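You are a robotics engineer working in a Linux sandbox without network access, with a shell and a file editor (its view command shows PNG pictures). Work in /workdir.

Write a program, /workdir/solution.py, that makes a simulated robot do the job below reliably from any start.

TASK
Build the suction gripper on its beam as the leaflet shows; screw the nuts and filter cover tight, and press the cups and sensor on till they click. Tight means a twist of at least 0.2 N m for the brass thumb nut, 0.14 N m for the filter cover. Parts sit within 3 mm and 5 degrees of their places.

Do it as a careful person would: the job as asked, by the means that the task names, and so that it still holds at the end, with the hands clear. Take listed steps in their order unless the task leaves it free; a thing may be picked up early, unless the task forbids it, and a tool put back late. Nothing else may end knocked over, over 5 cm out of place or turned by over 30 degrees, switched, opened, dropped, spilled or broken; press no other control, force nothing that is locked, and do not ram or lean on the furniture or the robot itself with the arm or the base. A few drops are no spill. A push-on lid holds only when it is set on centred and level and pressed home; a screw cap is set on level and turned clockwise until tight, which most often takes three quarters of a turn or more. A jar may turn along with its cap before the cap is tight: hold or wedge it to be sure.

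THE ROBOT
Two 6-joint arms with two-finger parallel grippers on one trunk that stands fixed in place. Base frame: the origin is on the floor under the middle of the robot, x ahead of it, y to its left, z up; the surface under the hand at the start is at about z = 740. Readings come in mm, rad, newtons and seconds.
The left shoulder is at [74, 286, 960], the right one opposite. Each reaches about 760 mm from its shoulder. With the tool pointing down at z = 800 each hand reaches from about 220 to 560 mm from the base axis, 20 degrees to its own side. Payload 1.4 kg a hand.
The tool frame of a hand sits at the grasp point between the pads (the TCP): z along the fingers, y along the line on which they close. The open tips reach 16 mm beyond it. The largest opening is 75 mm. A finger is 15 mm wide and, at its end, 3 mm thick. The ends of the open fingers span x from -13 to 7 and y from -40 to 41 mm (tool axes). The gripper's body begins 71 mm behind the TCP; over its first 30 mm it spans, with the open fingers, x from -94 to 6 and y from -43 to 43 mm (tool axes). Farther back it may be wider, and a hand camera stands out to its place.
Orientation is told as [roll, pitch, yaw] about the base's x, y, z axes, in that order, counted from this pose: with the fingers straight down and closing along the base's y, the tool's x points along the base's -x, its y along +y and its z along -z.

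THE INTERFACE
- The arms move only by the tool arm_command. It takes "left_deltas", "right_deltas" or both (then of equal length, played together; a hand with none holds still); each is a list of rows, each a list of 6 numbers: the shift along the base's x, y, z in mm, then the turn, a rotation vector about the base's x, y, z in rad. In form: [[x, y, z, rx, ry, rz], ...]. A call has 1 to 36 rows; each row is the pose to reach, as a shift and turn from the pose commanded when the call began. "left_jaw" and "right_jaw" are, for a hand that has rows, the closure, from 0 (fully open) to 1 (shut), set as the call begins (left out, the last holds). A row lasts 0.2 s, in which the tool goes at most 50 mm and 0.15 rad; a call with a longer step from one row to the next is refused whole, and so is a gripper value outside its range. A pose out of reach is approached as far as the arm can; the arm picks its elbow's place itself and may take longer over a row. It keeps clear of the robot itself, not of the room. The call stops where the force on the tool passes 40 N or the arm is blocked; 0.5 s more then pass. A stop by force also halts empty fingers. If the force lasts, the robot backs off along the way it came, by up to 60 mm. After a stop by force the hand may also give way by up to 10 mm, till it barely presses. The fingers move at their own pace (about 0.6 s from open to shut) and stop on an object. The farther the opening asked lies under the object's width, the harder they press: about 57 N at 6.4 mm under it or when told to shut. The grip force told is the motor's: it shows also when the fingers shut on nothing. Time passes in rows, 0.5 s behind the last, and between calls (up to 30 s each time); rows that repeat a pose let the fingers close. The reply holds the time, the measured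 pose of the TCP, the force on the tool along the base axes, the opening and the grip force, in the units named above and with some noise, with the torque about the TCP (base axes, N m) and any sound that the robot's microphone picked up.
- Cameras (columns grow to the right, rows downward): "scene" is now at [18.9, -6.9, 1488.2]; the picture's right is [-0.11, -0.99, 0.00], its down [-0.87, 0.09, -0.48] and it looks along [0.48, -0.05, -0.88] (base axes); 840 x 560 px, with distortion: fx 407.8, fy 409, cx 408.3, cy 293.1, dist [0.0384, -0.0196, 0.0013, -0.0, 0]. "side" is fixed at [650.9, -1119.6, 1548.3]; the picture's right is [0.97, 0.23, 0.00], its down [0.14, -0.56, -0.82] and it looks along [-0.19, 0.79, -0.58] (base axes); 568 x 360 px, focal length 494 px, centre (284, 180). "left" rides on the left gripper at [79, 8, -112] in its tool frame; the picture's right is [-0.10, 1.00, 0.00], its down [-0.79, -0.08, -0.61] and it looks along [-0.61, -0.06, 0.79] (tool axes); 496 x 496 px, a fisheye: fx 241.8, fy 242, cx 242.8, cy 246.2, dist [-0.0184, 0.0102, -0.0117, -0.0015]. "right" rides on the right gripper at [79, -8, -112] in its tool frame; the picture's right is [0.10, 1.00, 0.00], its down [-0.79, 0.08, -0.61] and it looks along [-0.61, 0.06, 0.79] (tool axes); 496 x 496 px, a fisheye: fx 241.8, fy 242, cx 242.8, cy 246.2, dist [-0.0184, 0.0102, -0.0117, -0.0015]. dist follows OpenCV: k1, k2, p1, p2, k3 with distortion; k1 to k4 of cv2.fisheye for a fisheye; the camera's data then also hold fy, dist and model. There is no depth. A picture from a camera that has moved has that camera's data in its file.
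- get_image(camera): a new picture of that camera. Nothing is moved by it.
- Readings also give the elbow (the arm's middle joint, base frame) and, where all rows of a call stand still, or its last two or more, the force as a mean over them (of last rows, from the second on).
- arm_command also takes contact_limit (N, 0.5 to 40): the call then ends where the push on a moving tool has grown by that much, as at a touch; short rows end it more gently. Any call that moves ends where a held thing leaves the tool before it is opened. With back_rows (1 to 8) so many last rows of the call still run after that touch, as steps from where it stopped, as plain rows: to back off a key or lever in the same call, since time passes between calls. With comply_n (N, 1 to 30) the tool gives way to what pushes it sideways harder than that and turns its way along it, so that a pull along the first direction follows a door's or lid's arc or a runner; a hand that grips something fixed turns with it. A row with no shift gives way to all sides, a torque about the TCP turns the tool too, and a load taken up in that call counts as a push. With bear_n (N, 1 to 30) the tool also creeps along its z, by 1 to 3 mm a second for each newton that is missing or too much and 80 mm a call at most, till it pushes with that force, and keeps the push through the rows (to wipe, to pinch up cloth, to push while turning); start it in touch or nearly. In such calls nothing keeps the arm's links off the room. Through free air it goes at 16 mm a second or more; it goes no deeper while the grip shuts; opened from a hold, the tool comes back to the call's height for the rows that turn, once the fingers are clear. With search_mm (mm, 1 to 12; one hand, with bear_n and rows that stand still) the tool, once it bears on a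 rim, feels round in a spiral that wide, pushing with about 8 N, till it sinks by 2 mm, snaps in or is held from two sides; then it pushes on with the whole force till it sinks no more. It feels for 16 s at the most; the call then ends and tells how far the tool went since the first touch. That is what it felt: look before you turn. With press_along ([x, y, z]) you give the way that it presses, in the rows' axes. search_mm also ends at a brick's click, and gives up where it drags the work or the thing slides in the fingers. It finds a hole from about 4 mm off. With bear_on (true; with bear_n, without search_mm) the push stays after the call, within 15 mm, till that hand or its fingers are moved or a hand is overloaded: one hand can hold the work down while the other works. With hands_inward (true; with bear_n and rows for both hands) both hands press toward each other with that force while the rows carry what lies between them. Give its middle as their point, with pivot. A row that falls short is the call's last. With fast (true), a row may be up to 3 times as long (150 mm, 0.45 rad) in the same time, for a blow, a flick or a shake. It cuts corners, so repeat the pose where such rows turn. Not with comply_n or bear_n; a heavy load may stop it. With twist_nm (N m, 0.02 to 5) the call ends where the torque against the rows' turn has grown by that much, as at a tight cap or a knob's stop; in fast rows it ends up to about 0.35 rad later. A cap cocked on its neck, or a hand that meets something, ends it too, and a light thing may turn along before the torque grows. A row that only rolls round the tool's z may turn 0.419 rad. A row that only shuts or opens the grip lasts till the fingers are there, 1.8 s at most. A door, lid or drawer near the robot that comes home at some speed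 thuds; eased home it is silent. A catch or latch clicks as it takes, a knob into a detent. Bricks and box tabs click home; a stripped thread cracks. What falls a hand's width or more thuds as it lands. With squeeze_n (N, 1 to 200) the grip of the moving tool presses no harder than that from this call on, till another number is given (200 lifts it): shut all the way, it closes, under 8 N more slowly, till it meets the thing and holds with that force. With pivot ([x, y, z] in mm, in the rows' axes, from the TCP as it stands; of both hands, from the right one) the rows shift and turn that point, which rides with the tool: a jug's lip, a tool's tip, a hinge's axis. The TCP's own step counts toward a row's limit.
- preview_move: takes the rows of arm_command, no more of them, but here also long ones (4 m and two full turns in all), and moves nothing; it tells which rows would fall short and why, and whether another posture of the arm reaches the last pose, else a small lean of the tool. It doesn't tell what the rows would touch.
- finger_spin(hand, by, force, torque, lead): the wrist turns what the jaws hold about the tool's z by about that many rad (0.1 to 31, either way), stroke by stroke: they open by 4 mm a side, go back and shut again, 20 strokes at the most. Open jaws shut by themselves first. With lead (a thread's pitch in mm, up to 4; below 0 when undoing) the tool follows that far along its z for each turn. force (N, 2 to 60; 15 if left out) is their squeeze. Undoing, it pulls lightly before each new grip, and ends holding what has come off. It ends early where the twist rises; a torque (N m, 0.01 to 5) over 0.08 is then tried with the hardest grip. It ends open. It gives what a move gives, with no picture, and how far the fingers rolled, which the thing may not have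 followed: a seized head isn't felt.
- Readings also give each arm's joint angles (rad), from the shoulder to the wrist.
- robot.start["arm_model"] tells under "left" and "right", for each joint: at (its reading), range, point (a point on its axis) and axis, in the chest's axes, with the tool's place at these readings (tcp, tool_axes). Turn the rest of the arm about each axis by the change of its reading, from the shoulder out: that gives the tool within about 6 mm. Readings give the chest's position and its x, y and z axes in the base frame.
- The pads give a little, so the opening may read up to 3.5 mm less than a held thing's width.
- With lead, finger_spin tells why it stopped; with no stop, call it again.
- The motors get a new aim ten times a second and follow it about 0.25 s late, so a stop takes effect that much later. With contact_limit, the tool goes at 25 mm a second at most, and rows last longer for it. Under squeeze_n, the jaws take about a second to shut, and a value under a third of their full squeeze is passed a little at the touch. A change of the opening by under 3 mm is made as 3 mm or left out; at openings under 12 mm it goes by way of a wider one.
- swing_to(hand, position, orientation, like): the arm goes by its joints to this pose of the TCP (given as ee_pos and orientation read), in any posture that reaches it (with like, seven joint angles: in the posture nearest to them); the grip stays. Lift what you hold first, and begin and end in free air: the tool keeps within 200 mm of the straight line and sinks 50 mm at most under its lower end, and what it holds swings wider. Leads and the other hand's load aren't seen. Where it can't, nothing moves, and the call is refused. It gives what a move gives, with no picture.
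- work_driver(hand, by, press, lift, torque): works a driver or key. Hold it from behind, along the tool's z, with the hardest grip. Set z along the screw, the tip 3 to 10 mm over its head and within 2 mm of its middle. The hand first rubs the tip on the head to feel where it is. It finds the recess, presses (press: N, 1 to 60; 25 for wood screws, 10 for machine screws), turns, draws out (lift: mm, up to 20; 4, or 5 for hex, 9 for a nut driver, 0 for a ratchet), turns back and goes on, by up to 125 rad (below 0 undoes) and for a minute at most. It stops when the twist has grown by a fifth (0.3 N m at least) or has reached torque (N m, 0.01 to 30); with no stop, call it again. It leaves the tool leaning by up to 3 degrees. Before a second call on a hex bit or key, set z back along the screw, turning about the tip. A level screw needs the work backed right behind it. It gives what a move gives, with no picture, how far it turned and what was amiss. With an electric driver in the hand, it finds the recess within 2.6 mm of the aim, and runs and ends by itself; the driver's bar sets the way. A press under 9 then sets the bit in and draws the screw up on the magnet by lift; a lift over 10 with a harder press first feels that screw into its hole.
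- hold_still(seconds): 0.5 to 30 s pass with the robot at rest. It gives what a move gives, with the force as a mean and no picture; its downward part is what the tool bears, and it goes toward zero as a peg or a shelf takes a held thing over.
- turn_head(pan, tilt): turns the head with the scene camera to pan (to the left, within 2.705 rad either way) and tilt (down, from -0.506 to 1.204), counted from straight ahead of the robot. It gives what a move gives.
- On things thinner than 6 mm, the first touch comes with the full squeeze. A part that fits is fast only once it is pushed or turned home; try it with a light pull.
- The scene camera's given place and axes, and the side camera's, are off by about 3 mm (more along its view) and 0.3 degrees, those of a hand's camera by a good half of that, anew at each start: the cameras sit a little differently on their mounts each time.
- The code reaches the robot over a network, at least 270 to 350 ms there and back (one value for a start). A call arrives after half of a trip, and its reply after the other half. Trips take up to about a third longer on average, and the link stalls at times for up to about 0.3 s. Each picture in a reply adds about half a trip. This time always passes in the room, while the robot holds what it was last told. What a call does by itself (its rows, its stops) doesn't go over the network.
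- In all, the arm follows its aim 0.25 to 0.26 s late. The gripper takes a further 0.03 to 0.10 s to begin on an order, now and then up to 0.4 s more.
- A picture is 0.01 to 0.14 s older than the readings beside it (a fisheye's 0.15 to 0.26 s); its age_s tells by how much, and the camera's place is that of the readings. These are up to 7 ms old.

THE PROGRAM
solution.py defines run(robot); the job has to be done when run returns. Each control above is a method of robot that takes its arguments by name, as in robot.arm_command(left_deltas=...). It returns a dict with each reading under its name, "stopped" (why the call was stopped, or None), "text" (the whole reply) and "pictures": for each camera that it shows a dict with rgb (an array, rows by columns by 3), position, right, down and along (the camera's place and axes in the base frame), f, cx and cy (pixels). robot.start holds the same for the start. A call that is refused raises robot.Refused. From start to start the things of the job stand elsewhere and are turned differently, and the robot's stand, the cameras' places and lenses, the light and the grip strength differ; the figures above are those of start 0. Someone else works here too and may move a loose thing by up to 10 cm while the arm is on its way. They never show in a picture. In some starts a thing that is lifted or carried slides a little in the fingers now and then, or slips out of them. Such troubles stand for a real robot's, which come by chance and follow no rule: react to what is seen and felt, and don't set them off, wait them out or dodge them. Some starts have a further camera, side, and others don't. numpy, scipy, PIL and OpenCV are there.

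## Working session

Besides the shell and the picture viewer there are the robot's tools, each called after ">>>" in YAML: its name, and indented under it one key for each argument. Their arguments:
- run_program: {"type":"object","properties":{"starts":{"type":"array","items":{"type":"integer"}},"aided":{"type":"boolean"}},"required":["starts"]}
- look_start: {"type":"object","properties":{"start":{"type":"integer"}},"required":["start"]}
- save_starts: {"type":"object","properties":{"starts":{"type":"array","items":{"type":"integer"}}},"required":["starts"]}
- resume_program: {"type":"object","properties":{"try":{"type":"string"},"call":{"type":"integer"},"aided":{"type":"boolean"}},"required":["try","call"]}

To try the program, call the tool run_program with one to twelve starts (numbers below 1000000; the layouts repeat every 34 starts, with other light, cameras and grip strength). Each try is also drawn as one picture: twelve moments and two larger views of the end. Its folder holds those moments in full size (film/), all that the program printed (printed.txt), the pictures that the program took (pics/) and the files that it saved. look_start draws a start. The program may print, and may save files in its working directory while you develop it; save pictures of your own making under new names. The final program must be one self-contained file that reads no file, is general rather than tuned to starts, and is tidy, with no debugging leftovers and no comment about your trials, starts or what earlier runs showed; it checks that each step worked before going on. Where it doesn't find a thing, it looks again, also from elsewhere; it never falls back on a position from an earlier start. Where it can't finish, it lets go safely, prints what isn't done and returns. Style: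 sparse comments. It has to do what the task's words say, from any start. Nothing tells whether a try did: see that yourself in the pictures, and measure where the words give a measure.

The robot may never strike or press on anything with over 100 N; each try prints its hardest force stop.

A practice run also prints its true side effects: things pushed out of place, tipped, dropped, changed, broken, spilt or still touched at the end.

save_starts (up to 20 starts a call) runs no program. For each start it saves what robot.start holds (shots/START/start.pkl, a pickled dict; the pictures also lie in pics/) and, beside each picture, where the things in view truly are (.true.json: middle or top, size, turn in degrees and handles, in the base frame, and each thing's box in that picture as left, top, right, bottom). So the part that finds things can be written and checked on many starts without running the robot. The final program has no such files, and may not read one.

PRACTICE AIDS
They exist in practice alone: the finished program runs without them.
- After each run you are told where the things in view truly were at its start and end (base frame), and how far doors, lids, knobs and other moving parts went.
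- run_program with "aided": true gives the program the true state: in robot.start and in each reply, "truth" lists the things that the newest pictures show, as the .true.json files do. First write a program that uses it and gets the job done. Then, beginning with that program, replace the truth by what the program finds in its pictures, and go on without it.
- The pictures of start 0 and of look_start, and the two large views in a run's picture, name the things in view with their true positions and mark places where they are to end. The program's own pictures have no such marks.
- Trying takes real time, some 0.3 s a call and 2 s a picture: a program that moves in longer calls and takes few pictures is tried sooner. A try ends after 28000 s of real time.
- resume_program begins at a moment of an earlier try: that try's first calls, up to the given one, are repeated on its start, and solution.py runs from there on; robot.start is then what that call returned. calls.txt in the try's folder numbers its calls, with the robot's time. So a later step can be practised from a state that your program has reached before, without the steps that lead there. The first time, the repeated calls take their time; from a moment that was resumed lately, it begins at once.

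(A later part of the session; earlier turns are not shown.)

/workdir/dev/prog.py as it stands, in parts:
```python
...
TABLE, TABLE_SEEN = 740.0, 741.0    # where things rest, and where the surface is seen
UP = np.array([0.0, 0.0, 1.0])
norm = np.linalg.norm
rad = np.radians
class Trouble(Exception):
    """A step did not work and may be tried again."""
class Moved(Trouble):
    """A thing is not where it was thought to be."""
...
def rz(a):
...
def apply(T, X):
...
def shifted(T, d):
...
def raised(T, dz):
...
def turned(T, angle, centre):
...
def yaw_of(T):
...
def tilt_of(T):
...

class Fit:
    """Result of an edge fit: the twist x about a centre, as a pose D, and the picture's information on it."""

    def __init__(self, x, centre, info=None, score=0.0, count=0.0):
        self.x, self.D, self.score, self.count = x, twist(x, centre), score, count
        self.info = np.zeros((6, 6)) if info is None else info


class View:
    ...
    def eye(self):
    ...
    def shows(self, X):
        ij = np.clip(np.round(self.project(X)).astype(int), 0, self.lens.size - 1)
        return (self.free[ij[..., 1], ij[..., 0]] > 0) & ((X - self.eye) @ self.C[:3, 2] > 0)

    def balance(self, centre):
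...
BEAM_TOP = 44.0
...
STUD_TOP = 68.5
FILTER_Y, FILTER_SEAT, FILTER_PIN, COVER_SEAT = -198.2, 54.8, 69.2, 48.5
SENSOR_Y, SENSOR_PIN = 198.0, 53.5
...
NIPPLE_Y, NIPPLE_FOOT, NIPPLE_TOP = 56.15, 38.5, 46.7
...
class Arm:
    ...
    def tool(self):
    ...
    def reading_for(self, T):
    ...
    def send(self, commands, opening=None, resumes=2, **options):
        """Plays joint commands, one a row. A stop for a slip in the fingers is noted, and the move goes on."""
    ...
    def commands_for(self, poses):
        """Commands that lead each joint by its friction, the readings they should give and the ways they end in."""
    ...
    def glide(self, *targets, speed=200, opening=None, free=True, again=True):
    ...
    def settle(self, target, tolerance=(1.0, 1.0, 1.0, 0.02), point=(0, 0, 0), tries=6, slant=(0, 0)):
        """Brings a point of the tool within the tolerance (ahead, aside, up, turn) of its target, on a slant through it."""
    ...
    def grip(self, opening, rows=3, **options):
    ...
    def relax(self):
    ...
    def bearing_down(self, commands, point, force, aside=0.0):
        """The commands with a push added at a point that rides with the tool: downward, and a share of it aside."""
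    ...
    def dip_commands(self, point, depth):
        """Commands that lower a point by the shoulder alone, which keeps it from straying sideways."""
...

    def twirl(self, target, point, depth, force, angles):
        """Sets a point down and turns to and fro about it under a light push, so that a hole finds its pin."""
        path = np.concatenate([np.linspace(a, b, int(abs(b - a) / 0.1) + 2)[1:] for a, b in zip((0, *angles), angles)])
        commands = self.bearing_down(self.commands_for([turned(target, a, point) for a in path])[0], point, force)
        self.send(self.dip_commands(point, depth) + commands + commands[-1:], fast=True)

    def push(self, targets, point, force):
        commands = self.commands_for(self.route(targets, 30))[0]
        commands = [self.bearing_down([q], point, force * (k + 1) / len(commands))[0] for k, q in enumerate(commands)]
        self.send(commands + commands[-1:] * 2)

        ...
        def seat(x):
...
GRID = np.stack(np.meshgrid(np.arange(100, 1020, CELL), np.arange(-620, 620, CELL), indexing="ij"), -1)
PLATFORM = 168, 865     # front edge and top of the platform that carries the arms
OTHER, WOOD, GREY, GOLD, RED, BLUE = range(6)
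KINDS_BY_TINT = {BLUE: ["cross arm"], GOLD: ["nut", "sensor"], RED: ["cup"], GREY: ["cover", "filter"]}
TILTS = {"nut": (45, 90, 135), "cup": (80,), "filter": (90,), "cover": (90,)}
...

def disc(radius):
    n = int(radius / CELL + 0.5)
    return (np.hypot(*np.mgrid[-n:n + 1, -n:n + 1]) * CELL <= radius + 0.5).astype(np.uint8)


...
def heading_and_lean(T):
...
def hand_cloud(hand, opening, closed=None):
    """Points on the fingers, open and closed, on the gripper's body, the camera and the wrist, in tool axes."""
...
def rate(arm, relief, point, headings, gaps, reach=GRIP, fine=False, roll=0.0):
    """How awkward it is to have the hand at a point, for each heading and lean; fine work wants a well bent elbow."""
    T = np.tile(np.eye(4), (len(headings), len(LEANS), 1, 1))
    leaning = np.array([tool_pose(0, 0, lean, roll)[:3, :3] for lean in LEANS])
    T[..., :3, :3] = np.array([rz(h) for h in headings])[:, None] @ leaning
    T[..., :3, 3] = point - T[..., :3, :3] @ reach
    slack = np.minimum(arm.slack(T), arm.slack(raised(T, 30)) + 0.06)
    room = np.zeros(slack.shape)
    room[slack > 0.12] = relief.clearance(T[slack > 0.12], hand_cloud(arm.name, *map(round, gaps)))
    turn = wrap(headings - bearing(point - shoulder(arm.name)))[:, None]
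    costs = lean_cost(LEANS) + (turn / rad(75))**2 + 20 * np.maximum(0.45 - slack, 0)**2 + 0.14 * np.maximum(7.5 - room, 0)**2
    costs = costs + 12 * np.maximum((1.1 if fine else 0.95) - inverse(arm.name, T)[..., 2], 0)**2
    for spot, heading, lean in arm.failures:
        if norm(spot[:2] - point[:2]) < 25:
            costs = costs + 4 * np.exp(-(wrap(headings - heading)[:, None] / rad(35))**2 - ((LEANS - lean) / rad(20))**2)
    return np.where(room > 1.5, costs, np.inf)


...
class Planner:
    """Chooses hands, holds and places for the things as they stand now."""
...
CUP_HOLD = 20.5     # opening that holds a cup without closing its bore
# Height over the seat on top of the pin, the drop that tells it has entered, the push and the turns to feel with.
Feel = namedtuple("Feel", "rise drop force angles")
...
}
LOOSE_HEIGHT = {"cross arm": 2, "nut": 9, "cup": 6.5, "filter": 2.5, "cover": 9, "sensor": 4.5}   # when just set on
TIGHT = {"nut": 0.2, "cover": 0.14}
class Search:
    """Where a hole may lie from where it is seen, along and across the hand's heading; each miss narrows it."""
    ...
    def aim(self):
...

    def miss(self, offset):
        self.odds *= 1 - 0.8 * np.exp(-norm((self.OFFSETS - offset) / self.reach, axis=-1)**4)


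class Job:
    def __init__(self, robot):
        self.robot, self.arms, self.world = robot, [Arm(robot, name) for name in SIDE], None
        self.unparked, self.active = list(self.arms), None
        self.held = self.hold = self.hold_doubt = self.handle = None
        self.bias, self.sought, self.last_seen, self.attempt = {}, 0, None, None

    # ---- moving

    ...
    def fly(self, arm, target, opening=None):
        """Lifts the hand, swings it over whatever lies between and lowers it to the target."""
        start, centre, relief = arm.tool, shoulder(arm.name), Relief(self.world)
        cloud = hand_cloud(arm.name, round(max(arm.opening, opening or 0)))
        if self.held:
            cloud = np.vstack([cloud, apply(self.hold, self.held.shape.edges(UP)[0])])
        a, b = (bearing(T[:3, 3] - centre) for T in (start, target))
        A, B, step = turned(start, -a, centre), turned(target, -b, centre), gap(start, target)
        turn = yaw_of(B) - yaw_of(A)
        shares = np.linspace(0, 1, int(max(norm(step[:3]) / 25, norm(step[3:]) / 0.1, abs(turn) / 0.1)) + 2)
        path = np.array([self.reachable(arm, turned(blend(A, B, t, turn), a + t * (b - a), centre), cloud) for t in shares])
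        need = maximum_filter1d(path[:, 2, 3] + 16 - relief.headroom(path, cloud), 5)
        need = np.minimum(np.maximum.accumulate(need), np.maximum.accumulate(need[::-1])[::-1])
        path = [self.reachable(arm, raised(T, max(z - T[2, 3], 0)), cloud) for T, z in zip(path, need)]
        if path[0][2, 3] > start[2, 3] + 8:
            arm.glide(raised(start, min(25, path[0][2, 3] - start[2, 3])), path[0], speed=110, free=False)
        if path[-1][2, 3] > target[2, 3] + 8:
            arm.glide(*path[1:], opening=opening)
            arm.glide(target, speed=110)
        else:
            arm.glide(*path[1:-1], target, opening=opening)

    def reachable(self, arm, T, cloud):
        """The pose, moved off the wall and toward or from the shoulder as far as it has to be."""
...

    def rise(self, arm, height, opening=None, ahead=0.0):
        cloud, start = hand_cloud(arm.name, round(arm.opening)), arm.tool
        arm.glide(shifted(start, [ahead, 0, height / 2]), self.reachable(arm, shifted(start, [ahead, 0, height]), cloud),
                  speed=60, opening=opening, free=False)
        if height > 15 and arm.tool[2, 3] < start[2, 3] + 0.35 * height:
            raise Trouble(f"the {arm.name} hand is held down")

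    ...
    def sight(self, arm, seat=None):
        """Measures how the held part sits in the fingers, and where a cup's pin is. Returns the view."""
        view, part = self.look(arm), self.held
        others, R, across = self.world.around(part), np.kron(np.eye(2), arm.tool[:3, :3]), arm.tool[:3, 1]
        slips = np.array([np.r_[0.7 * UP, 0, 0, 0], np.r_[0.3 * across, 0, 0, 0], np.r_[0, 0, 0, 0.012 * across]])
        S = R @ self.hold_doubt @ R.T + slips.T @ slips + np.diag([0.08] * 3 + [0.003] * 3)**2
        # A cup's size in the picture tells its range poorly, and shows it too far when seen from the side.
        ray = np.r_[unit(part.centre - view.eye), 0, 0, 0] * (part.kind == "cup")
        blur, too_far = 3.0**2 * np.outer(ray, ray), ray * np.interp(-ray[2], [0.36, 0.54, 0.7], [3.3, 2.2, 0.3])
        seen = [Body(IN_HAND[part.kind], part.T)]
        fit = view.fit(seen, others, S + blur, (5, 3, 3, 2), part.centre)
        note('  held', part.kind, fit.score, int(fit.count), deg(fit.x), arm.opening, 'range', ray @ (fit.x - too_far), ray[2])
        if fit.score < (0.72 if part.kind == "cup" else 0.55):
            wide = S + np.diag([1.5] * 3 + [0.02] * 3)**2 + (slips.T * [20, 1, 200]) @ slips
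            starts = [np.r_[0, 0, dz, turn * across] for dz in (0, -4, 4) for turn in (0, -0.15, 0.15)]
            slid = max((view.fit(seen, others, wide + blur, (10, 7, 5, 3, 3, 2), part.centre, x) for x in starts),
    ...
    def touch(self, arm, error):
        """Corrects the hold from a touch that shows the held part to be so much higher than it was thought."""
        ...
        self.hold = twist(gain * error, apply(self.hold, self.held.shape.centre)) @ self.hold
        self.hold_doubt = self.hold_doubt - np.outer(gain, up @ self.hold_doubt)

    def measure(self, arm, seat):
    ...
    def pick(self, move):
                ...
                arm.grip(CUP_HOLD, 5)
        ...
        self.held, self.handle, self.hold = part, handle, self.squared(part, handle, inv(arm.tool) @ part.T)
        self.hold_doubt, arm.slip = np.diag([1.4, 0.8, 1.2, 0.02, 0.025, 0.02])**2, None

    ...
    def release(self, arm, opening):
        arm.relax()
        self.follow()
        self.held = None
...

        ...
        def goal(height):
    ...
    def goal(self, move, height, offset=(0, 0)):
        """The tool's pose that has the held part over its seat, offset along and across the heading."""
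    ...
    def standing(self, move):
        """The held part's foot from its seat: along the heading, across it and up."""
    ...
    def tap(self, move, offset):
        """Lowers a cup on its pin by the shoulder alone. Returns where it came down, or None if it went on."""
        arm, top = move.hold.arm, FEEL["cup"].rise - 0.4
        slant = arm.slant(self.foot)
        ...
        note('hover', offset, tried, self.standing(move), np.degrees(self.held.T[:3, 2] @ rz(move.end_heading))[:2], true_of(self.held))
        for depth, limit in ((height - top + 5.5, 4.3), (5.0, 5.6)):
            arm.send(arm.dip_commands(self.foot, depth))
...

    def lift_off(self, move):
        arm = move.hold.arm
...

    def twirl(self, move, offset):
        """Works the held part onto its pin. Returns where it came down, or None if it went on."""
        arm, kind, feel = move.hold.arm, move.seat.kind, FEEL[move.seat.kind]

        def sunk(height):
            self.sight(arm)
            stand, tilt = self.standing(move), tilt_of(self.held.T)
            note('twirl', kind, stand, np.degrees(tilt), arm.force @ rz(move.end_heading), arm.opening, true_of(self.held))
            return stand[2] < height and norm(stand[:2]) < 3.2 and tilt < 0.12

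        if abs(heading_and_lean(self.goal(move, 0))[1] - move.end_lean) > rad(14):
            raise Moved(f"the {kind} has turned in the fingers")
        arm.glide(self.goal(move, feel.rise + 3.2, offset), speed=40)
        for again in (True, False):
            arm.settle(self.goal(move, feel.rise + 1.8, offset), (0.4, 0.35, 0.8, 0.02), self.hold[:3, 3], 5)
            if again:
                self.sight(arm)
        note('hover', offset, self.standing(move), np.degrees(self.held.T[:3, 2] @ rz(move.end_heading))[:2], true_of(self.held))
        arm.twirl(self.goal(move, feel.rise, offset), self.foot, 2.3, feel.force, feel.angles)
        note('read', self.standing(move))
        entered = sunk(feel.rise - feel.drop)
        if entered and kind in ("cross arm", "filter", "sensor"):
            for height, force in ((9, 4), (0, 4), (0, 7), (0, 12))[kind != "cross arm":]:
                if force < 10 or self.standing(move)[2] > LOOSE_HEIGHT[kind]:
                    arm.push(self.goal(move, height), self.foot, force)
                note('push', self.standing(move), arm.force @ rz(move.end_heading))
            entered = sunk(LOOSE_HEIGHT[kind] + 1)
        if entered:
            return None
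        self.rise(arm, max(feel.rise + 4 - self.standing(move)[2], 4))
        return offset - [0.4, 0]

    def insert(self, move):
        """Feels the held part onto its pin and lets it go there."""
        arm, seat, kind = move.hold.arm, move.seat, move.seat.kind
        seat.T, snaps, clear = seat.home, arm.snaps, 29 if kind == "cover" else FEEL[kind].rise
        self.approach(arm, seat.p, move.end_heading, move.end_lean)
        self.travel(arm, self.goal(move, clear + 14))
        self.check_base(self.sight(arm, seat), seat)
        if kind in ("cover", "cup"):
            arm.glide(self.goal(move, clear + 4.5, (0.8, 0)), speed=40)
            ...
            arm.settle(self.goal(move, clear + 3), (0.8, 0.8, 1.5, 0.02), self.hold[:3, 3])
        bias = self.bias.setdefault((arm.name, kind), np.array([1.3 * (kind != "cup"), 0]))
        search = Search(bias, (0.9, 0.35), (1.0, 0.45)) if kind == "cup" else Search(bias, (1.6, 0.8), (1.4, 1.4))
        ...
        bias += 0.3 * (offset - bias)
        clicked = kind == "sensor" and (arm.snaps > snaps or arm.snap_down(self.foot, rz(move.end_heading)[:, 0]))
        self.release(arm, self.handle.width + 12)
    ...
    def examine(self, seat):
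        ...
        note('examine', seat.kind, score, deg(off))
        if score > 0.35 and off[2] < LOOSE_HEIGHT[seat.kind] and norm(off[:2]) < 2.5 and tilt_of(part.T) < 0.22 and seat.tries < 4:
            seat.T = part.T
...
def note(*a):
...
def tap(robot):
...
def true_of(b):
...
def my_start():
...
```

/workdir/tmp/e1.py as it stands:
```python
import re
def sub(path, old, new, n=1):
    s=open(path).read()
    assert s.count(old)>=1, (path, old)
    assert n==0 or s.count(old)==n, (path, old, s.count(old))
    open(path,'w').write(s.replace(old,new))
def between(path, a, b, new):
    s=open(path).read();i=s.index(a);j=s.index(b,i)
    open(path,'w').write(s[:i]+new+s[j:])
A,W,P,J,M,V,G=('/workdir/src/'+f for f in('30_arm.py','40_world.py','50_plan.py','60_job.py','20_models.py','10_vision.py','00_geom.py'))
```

```bash
cd /workdir/tmp; cat > e52.py <<'E'
from e1 import *
sub(G,'UP = np.array([0.0, 0.0, 1.0])\n','PLATFORM = 168, 865                 # front edge and top of the platform that carries the arms\nUP = np.array([0.0, 0.0, 1.0])\n')
sub(V,'class Fit:\n','''def behind_platform(eye, X):
    """Whether the robot's platform hides points on the table from an eye."""
    over, back = eye[..., 2] - PLATFORM[1] - 5, PLATFORM[0] + 5 - eye[..., 0]
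    return (back > 0) & (back * (eye[..., 2] - X[..., 2]) > over * (X[..., 0] - eye[..., 0]))


class Fit:
''')
sub(V,'((X - self.eye) @ self.C[:3, 2] > 0)\n','((X - self.eye) @ self.C[:3, 2] > 0) & ~behind_platform(self.eye, X)\n')
sub(W,'def disc(radius):','''def platform_gap(X):
    return np.hypot(np.maximum(X[..., 0] - PLATFORM[0], 0), np.maximum(X[..., 2] - PLATFORM[1], 0))


def disc(radius):''')
sub(P,'''    for spot, heading, lean in arm.failures:''','''    eye = (T @ arm.seat)[..., :3, 3]
    costs = costs + 0.05 * np.maximum(46 - platform_gap(eye), 0)**2 + 4 * behind_platform(eye, point)
    for spot, heading, lean in arm.failures:''')
# rise / recover
between(J,'    def rise(','        if height > 15 and','''    def rise(self, arm, height):
        cloud, start = hand_cloud(arm.name, round(arm.opening)), arm.tool
        arm.glide(raised(start, height / 2), self.reachable(arm, raised(start, height), cloud), speed=60, free=False)
''')
between(J,'        arm.relax()\n        height, ahead = np.clip(900','        if self.held:\n            self.sight(arm)\n            move = Planner','''        if platform_gap(apply(arm.tool, hand_cloud(arm.name, round(arm.opening)))).min() < 12:
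            arm.send([arm.reading_for(shifted(arm.tool, [15, 0, 25]))] * 4)
        arm.relax()
        height = np.clip(900 - arm.tool[2, 3], 2, 30)
        try:
            self.rise(arm, height)
        except Trouble:
            self.last_seen, self.held = arm.tool[:3, 3], None
            arm.grip(min(arm.opening + 12, 75))
            self.rise(arm, height)
''')
# search
between(J,'    def miss(self, offset):','class Job:','''    def miss(self, offset, side):
        """Notes a miss, and on which side along the heading the hole was felt to be, if on any."""
        self.odds *= 1 - 0.8 * np.exp(-norm((self.OFFSETS - offset) / self.reach, axis=-1)**4)
        self.odds *= 1 + 0.85 * side * np.tanh((self.OFFSETS[..., 0] - offset[0]) / 0.5 - side)


''')
sub(J,'self.held = self.hold = self.hold_doubt = self.handle = None','self.held = self.hold = self.hold_doubt = self.range_doubt = self.handle = None')
sub(J,'blur, too_far = 3.0**2 * np.outer','blur, too_far = self.range_doubt**2 * np.outer')
sub(J,'''        self.hold_doubt = self.hold_doubt - np.outer(gain, up @ self.hold_doubt)
''','''        self.hold_doubt, self.range_doubt = self.hold_doubt - np.outer(gain, up @ self.hold_doubt), 7.0
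''')
sub(J,'self.hold_doubt, arm.slip = np.diag([1.4, 0.8, 1.2, 0.02, 0.025, 0.02])**2, None','self.hold_doubt, self.range_doubt, arm.slip = np.diag([1.4, 0.8, 1.2, 0.02, 0.025, 0.02])**2, 3.0, None')
sub(J,'''Returns where it came down, or None if it went on."""
        arm, top''','''Returns None if it went on, else what the miss tells."""
        arm, top''')
between(J,'        for depth, limit in ((height - top + 5.5','    def lift_off(','''        heights, axis = [], self.held.T[:3, 2]
        for depth, limit in ((height - top + 5.5, 4.3), (5.0, 5.6)):
            arm.send(arm.dip_commands(self.foot, depth))
            self.sight(arm, move.seat)
            stand, ray = self.standing(move), (self.foot - (arm.tool @ arm.mount)[:3, 3]) @ rz(move.end_heading)
            level = stand[2] - stand[0] * ray[2] / ray[0]      # errors of range cancel in this
            tipped = (self.held.T[:3, 2] - axis) @ rz(move.end_heading)[:, 0]
            note('TAP', offset, tried, stand, level, np.degrees(self.held.T[:3, 2] @ rz(move.end_heading))[:2], true_of(self.held))
            if level < limit and norm(stand[:2]) < 3:
                return None
            heights.append(stand[2])
            if (level > 6.8 and stand[2] < top + 1.2) or abs(tipped) > rad(3):
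                break
        resting = abs(tipped) > rad(3) or np.ptp(heights) < 1.2
        if -2.5 < stand[2] - top < (4.2 if resting else 2.5) and (level > 6.5 or abs(stand[0]) > 2):
            self.touch(arm, top - stand[2])
            tried = tried + (self.standing(move) - stand)[:2]
            note('touched', tried)
        self.lift_off(move)
        return tried, -np.sign(tipped) * (abs(tipped) > rad(3))

''')
between(J,'    def twirl(self, move, offset):','    def insert(','''    def twirl(self, move, offset):
        """Works the held part onto its pin, drawing it across it. Returns None if it went on, else what the miss tells."""
        arm, kind, feel = move.hold.arm, move.seat.kind, FEEL[move.seat.kind]

        def sunk(height):
            self.sight(arm)
            stand, tilt = self.standing(move), tilt_of(self.held.T)
            note('twirl', kind, stand, np.degrees(tilt), arm.force @ rz(move.end_heading), arm.opening, true_of(self.held))
            return stand[2] < height and norm(stand[:2] / (6.0, 3.2)) < 1 and tilt < 0.12

        if abs(heading_and_lean(self.goal(move, 0))[1] - move.end_lean) > rad(14):
            raise Moved(f"the {kind} has turned in the fingers")
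        start = offset + [feel.draw / 2 + 0.5, 0]
        arm.glide(self.goal(move, feel.rise + 3.2, start), speed=40)
        for again in (True, False):
            arm.settle(self.goal(move, feel.rise + 1.8, start), (0.6, 0.35, 0.8, 0.02), self.hold[:3, 3], 5)
            if again:
                self.sight(arm)
        over = self.standing(move)
        note('hover', offset, over, np.degrees(self.held.T[:3, 2] @ rz(move.end_heading))[:2], true_of(self.held))
        arm.twirl(self.goal(move, feel.rise, start), self.foot, 2.3, feel.force, feel.angles, feel.draw)
        note('read', self.standing(move))
        entered = sunk(feel.rise - feel.drop)
        tried = (over + self.standing(move))[:2] / 2
        if entered and kind in ("cross arm", "filter", "sensor"):
            self.lower(move)
            if not sunk(LOOSE_HEIGHT[kind] + 1):
                entered, tried = False, offset + [0, 2]
        if entered:
            return None
        self.rise(arm, max(feel.rise + 4 - self.standing(move)[2], 4))
        return (offset + tried) / 2, 0

    def lower(self, move):
        """Pushes the held part down its pin, and works it to and fro where it catches."""
        arm, kind = move.hold.arm, move.seat.kind
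        if kind == "cross arm":
            arm.push([self.goal(move, 9)], self.foot, 4)
        for sway, forces in ((0, (4, 7)), (3, (4, 7)), (5, (7, 12))):
            if sway:
                height, ways = self.standing(move)[2] + 1, np.array([(1, 0), (-1, 0), (0, 0), (0, 0.6), (0, -0.6), (0, 0)])
                arm.push([self.goal(move, height, sway * way) for way in ways], self.foot, 2)
            for force in forces:
                arm.push([self.goal(move, 0)], self.foot, force)
                note('push', sway, self.standing(move), arm.force @ rz(move.end_heading))
            if self.standing(move)[2] < LOOSE_HEIGHT[kind]:
                return

''')
between(J,'        bias = self.bias.setdefault(','        clicked = kind ==','''        bias = self.bias.setdefault((arm.name, kind), np.array([0.2, 0]))
        offset = self.bias.get((arm.name, seat), bias)
        search = Search(offset, (1.0, 0.35), (1.0, 0.45)) if kind == "cup" else Search(offset, (2.0, 0.8), (2.0, 1.3))
        for _ in range(14 if kind == "cup" else 10):
            missed = self.tap(move, offset) if kind == "cup" else self.twirl(move, offset)
            if missed is None:
                break
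            search.miss(*missed)
            offset = search.aim()
            self.bias[arm.name, seat] = (bias + offset) / 2 + [0.3 * missed[1], 0]
        else:
            raise Trouble(f"the {kind} does not find its pin")
        bias += 0.3 * (offset - bias)
''')
between(J,'# Height over the seat on top','LOOSE_HEIGHT =','''# Height over the seat on top of the pin, the drop that tells it has entered, and the push, turns and draw to feel with.
Feel = namedtuple("Feel", "rise drop force angles draw")
FEEL = {
    "cross arm": Feel(STUD_TOP - BEAM_TOP, 5.0, 3, (0.2, -0.2, 0.1, 0), 2.5),
    "nut": Feel(12.5, 3.0, 3, (0.2, -0.15, 0.2, 0), 3.5),
    "cup": Feel(NIPPLE_TOP - NIPPLE_FOOT, 2.6, 0, (), 0),
    "filter": Feel(FILTER_PIN - FILTER_SEAT, 2.5, 3, (0.15, -0.15, 0), 2.0),
    "cover": Feel(FILTER_SEAT - COVER_SEAT, -1.5, 3, (0.2, -0.2, 0), 1.0),
    "sensor": Feel(SENSOR_PIN - BEAM_TOP, 3.0, 3, (0.07, -0.07, 0.04, 0), 2.0),
}
''')
between(A,'    def twirl(','    def push(','''    def twirl(self, target, point, depth, force, angles, draw):
        """Sets a point down and draws it back, turning to and fro about it under a light push, so that a hole finds its pin."""
        path = np.concatenate([np.linspace(a, b, int(abs(b - a) / 0.1) + 2)[1:] for a, b in zip((0, *angles), angles)])
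        back = np.linspace(0, -draw, len(path))[:, None] * rz(yaw_of(target))[:, 0]
        commands = self.commands_for([shifted(turned(target, a, point), shift) for a, shift in zip(path, back)])[0]
        commands = self.bearing_down(commands, point, force)
        self.send(self.dip_commands(point, depth) + commands + commands[-1:], fast=True)

''')
sub(J,'tilt_of(part.T) < 0.22 and seat.tries < 4:','tilt_of(part.T) < 0.22 and seat.tries < 7:')
E
python3 e52.py; cd ..; grep -n "self.rise(" src/60_job.py; python3 build.py dev; python3 dev/lint.py dev/prog.py; cat build.py; cat dev/x/short.py
```

```text
416:        self.rise(arm, 40)
511:        self.rise(arm, max(feel.rise + 4 - self.standing(move)[2], 4))
557:        self.rise(arm, 32)
617:                self.rise(arm, 35)
647:        self.rise(arm, 32)
690:        self.rise(arm, 20)
737:            self.rise(arm, height)
741:            self.rise(arm, height)
unused globals ['guarded', 'my_start', 'overlay']
unused methods []
stored, never read []
unknown attrs ['MARGINS', 'OFFSETS', 'STEP', '__dict__']
long lines 13 lines 2678
"""build.py            -> dev/prog.py only
   build.py dev [RESUME] -> solution.py that loads src + hook (development only)
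   build.py FILE       -> the same with FILE appended
   build.py final      -> self-contained solution.py"""
import glob,sys,hashlib,re
src=''.join(open(f).read() for f in sorted(glob.glob('/workdir/src/*.py')))
mode=sys.argv[1] if len(sys.argv)>1 else None
full=src+open('/workdir/dev/hook.py').read()+(open(mode).read() if mode not in(None,'final','dev') else '')
if len(sys.argv)>2: full+=f'\nRESUME={sys.argv[2]!r}\n'
open('/workdir/dev/prog.py','w').write(full)
if mode=='final':
    out=''.join(l for l in src.splitlines(True) if not re.match(r'\s*(note|snap|checkpoint|probe_note)\(|\s*robot = tap\(|\s*job = restored\(|\s*C0 = ',l))
    compile(out,'solution.py','exec');open('/workdir/solution.py','w').write(out)
elif mode:
    f='/workdir/dev/builds/b%s.py'%hashlib.md5(full.encode()).hexdigest()[:8];open(f,'w').write(full)
    open('/workdir/solution.py','w').write(f'''import importlib.util,sys
spec=importlib.util.spec_from_file_location('prog',{f!r});prog=sys.modules['prog']=importlib.util.module_from_spec(spec);spec.loader.exec_module(prog)
run=prog.guarded
''')

T0=time.time();_ck=checkpoint;_step=Job.step
class End(BaseException): pass
def checkpoint(job,shaken):
    _ck(job,shaken)
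    left=[s.kind for s in job.world.seats if not s.fast and s.kind not in('nut','cup')]
    if time.time()-T0>32*60 or (not left and not shaken): note('END',left);raise Trouble('end')
def step(self,kind):
    return _step(self,next((s.kind for s in self.world.seats if not s.fast and s.kind not in('nut','cup')),'sensor'))
Job.step=step
```

```bash
cd /workdir/tmp; cat > e53.py <<'E'
from e1 import *
sub(J,'''            if not sunk(LOOSE_HEIGHT[kind] + 1):
                entered, tried = False, offset + [0, 2]
''','''            if not sunk(LOOSE_HEIGHT[kind] + 1):
                raise Trouble(f"the {kind} does not go down its pin")
''')
sub(J,'''        entered = sunk(feel.rise - feel.drop)
        tried = (over + self.standing(move))[:2] / 2
        if entered and kind in ("cross arm", "filter", "sensor"):
''','''        if not sunk(feel.rise - feel.drop):
            tried = (over + self.standing(move))[:2] / 2
            self.rise(arm, max(feel.rise + 4 - self.standing(move)[2], 4))
            return (offset + tried) / 2, 0
        if kind in ("cross arm", "filter", "sensor"):
''')
sub(J,'''        if entered:
            return None
        self.rise(arm, max(feel.rise + 4 - self.standing(move)[2], 4))
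        return (offset + tried) / 2, 0
''','''        return None
''')
sub(J,'''            if (level > 6.8 and stand[2] < top + 1.2) or abs(tipped) > rad(3):
                break
        resting = abs(tipped) > rad(3) or np.ptp(heights) < 1.2
        if -2.5 < stand[2] - top < (4.2 if resting else 2.5) and''','''            if level > 6.8 and (stand[2] < top + 1.2 or abs(tipped) > rad(3)):
                break
        if -2.5 < stand[2] - top < (4.2 if np.ptp(heights) < 1.2 else 2.5) and''')
E
python3 e53.py; cd ..; cat > dev/x/mini2.py <<'E'

T0=time.time();_ck=checkpoint;_begin=Job.begin
def checkpoint(job,shaken):
    _ck(job,shaken)
    if time.time()-T0>34*60: note('END by time');raise Trouble('time')
def begin(self):
    _begin(self);w=self.world;k=(1,2,0,3)[my_start()%4];bar=w.seats[k]
    w.seats=[bar,w.seats[4+k]]+[s for s in w.seats if s.parent is bar]+w.seats[-3:]
Job.begin=begin
Planner.rescue=lambda self,move:None
E
python3 build.py dev/x/mini2.py; python3 dev/lint.py dev/prog.py; rm -rf runs/042_*; df -h . | tail -1
```

```text
unused globals ['guarded', 'overlay']
unused methods []
stored, never read []
unknown attrs ['MARGINS', 'OFFSETS', 'STEP', '__dict__']
long lines 13 lines 2686
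/dev/vda        252G   20G   62G  24% /
```

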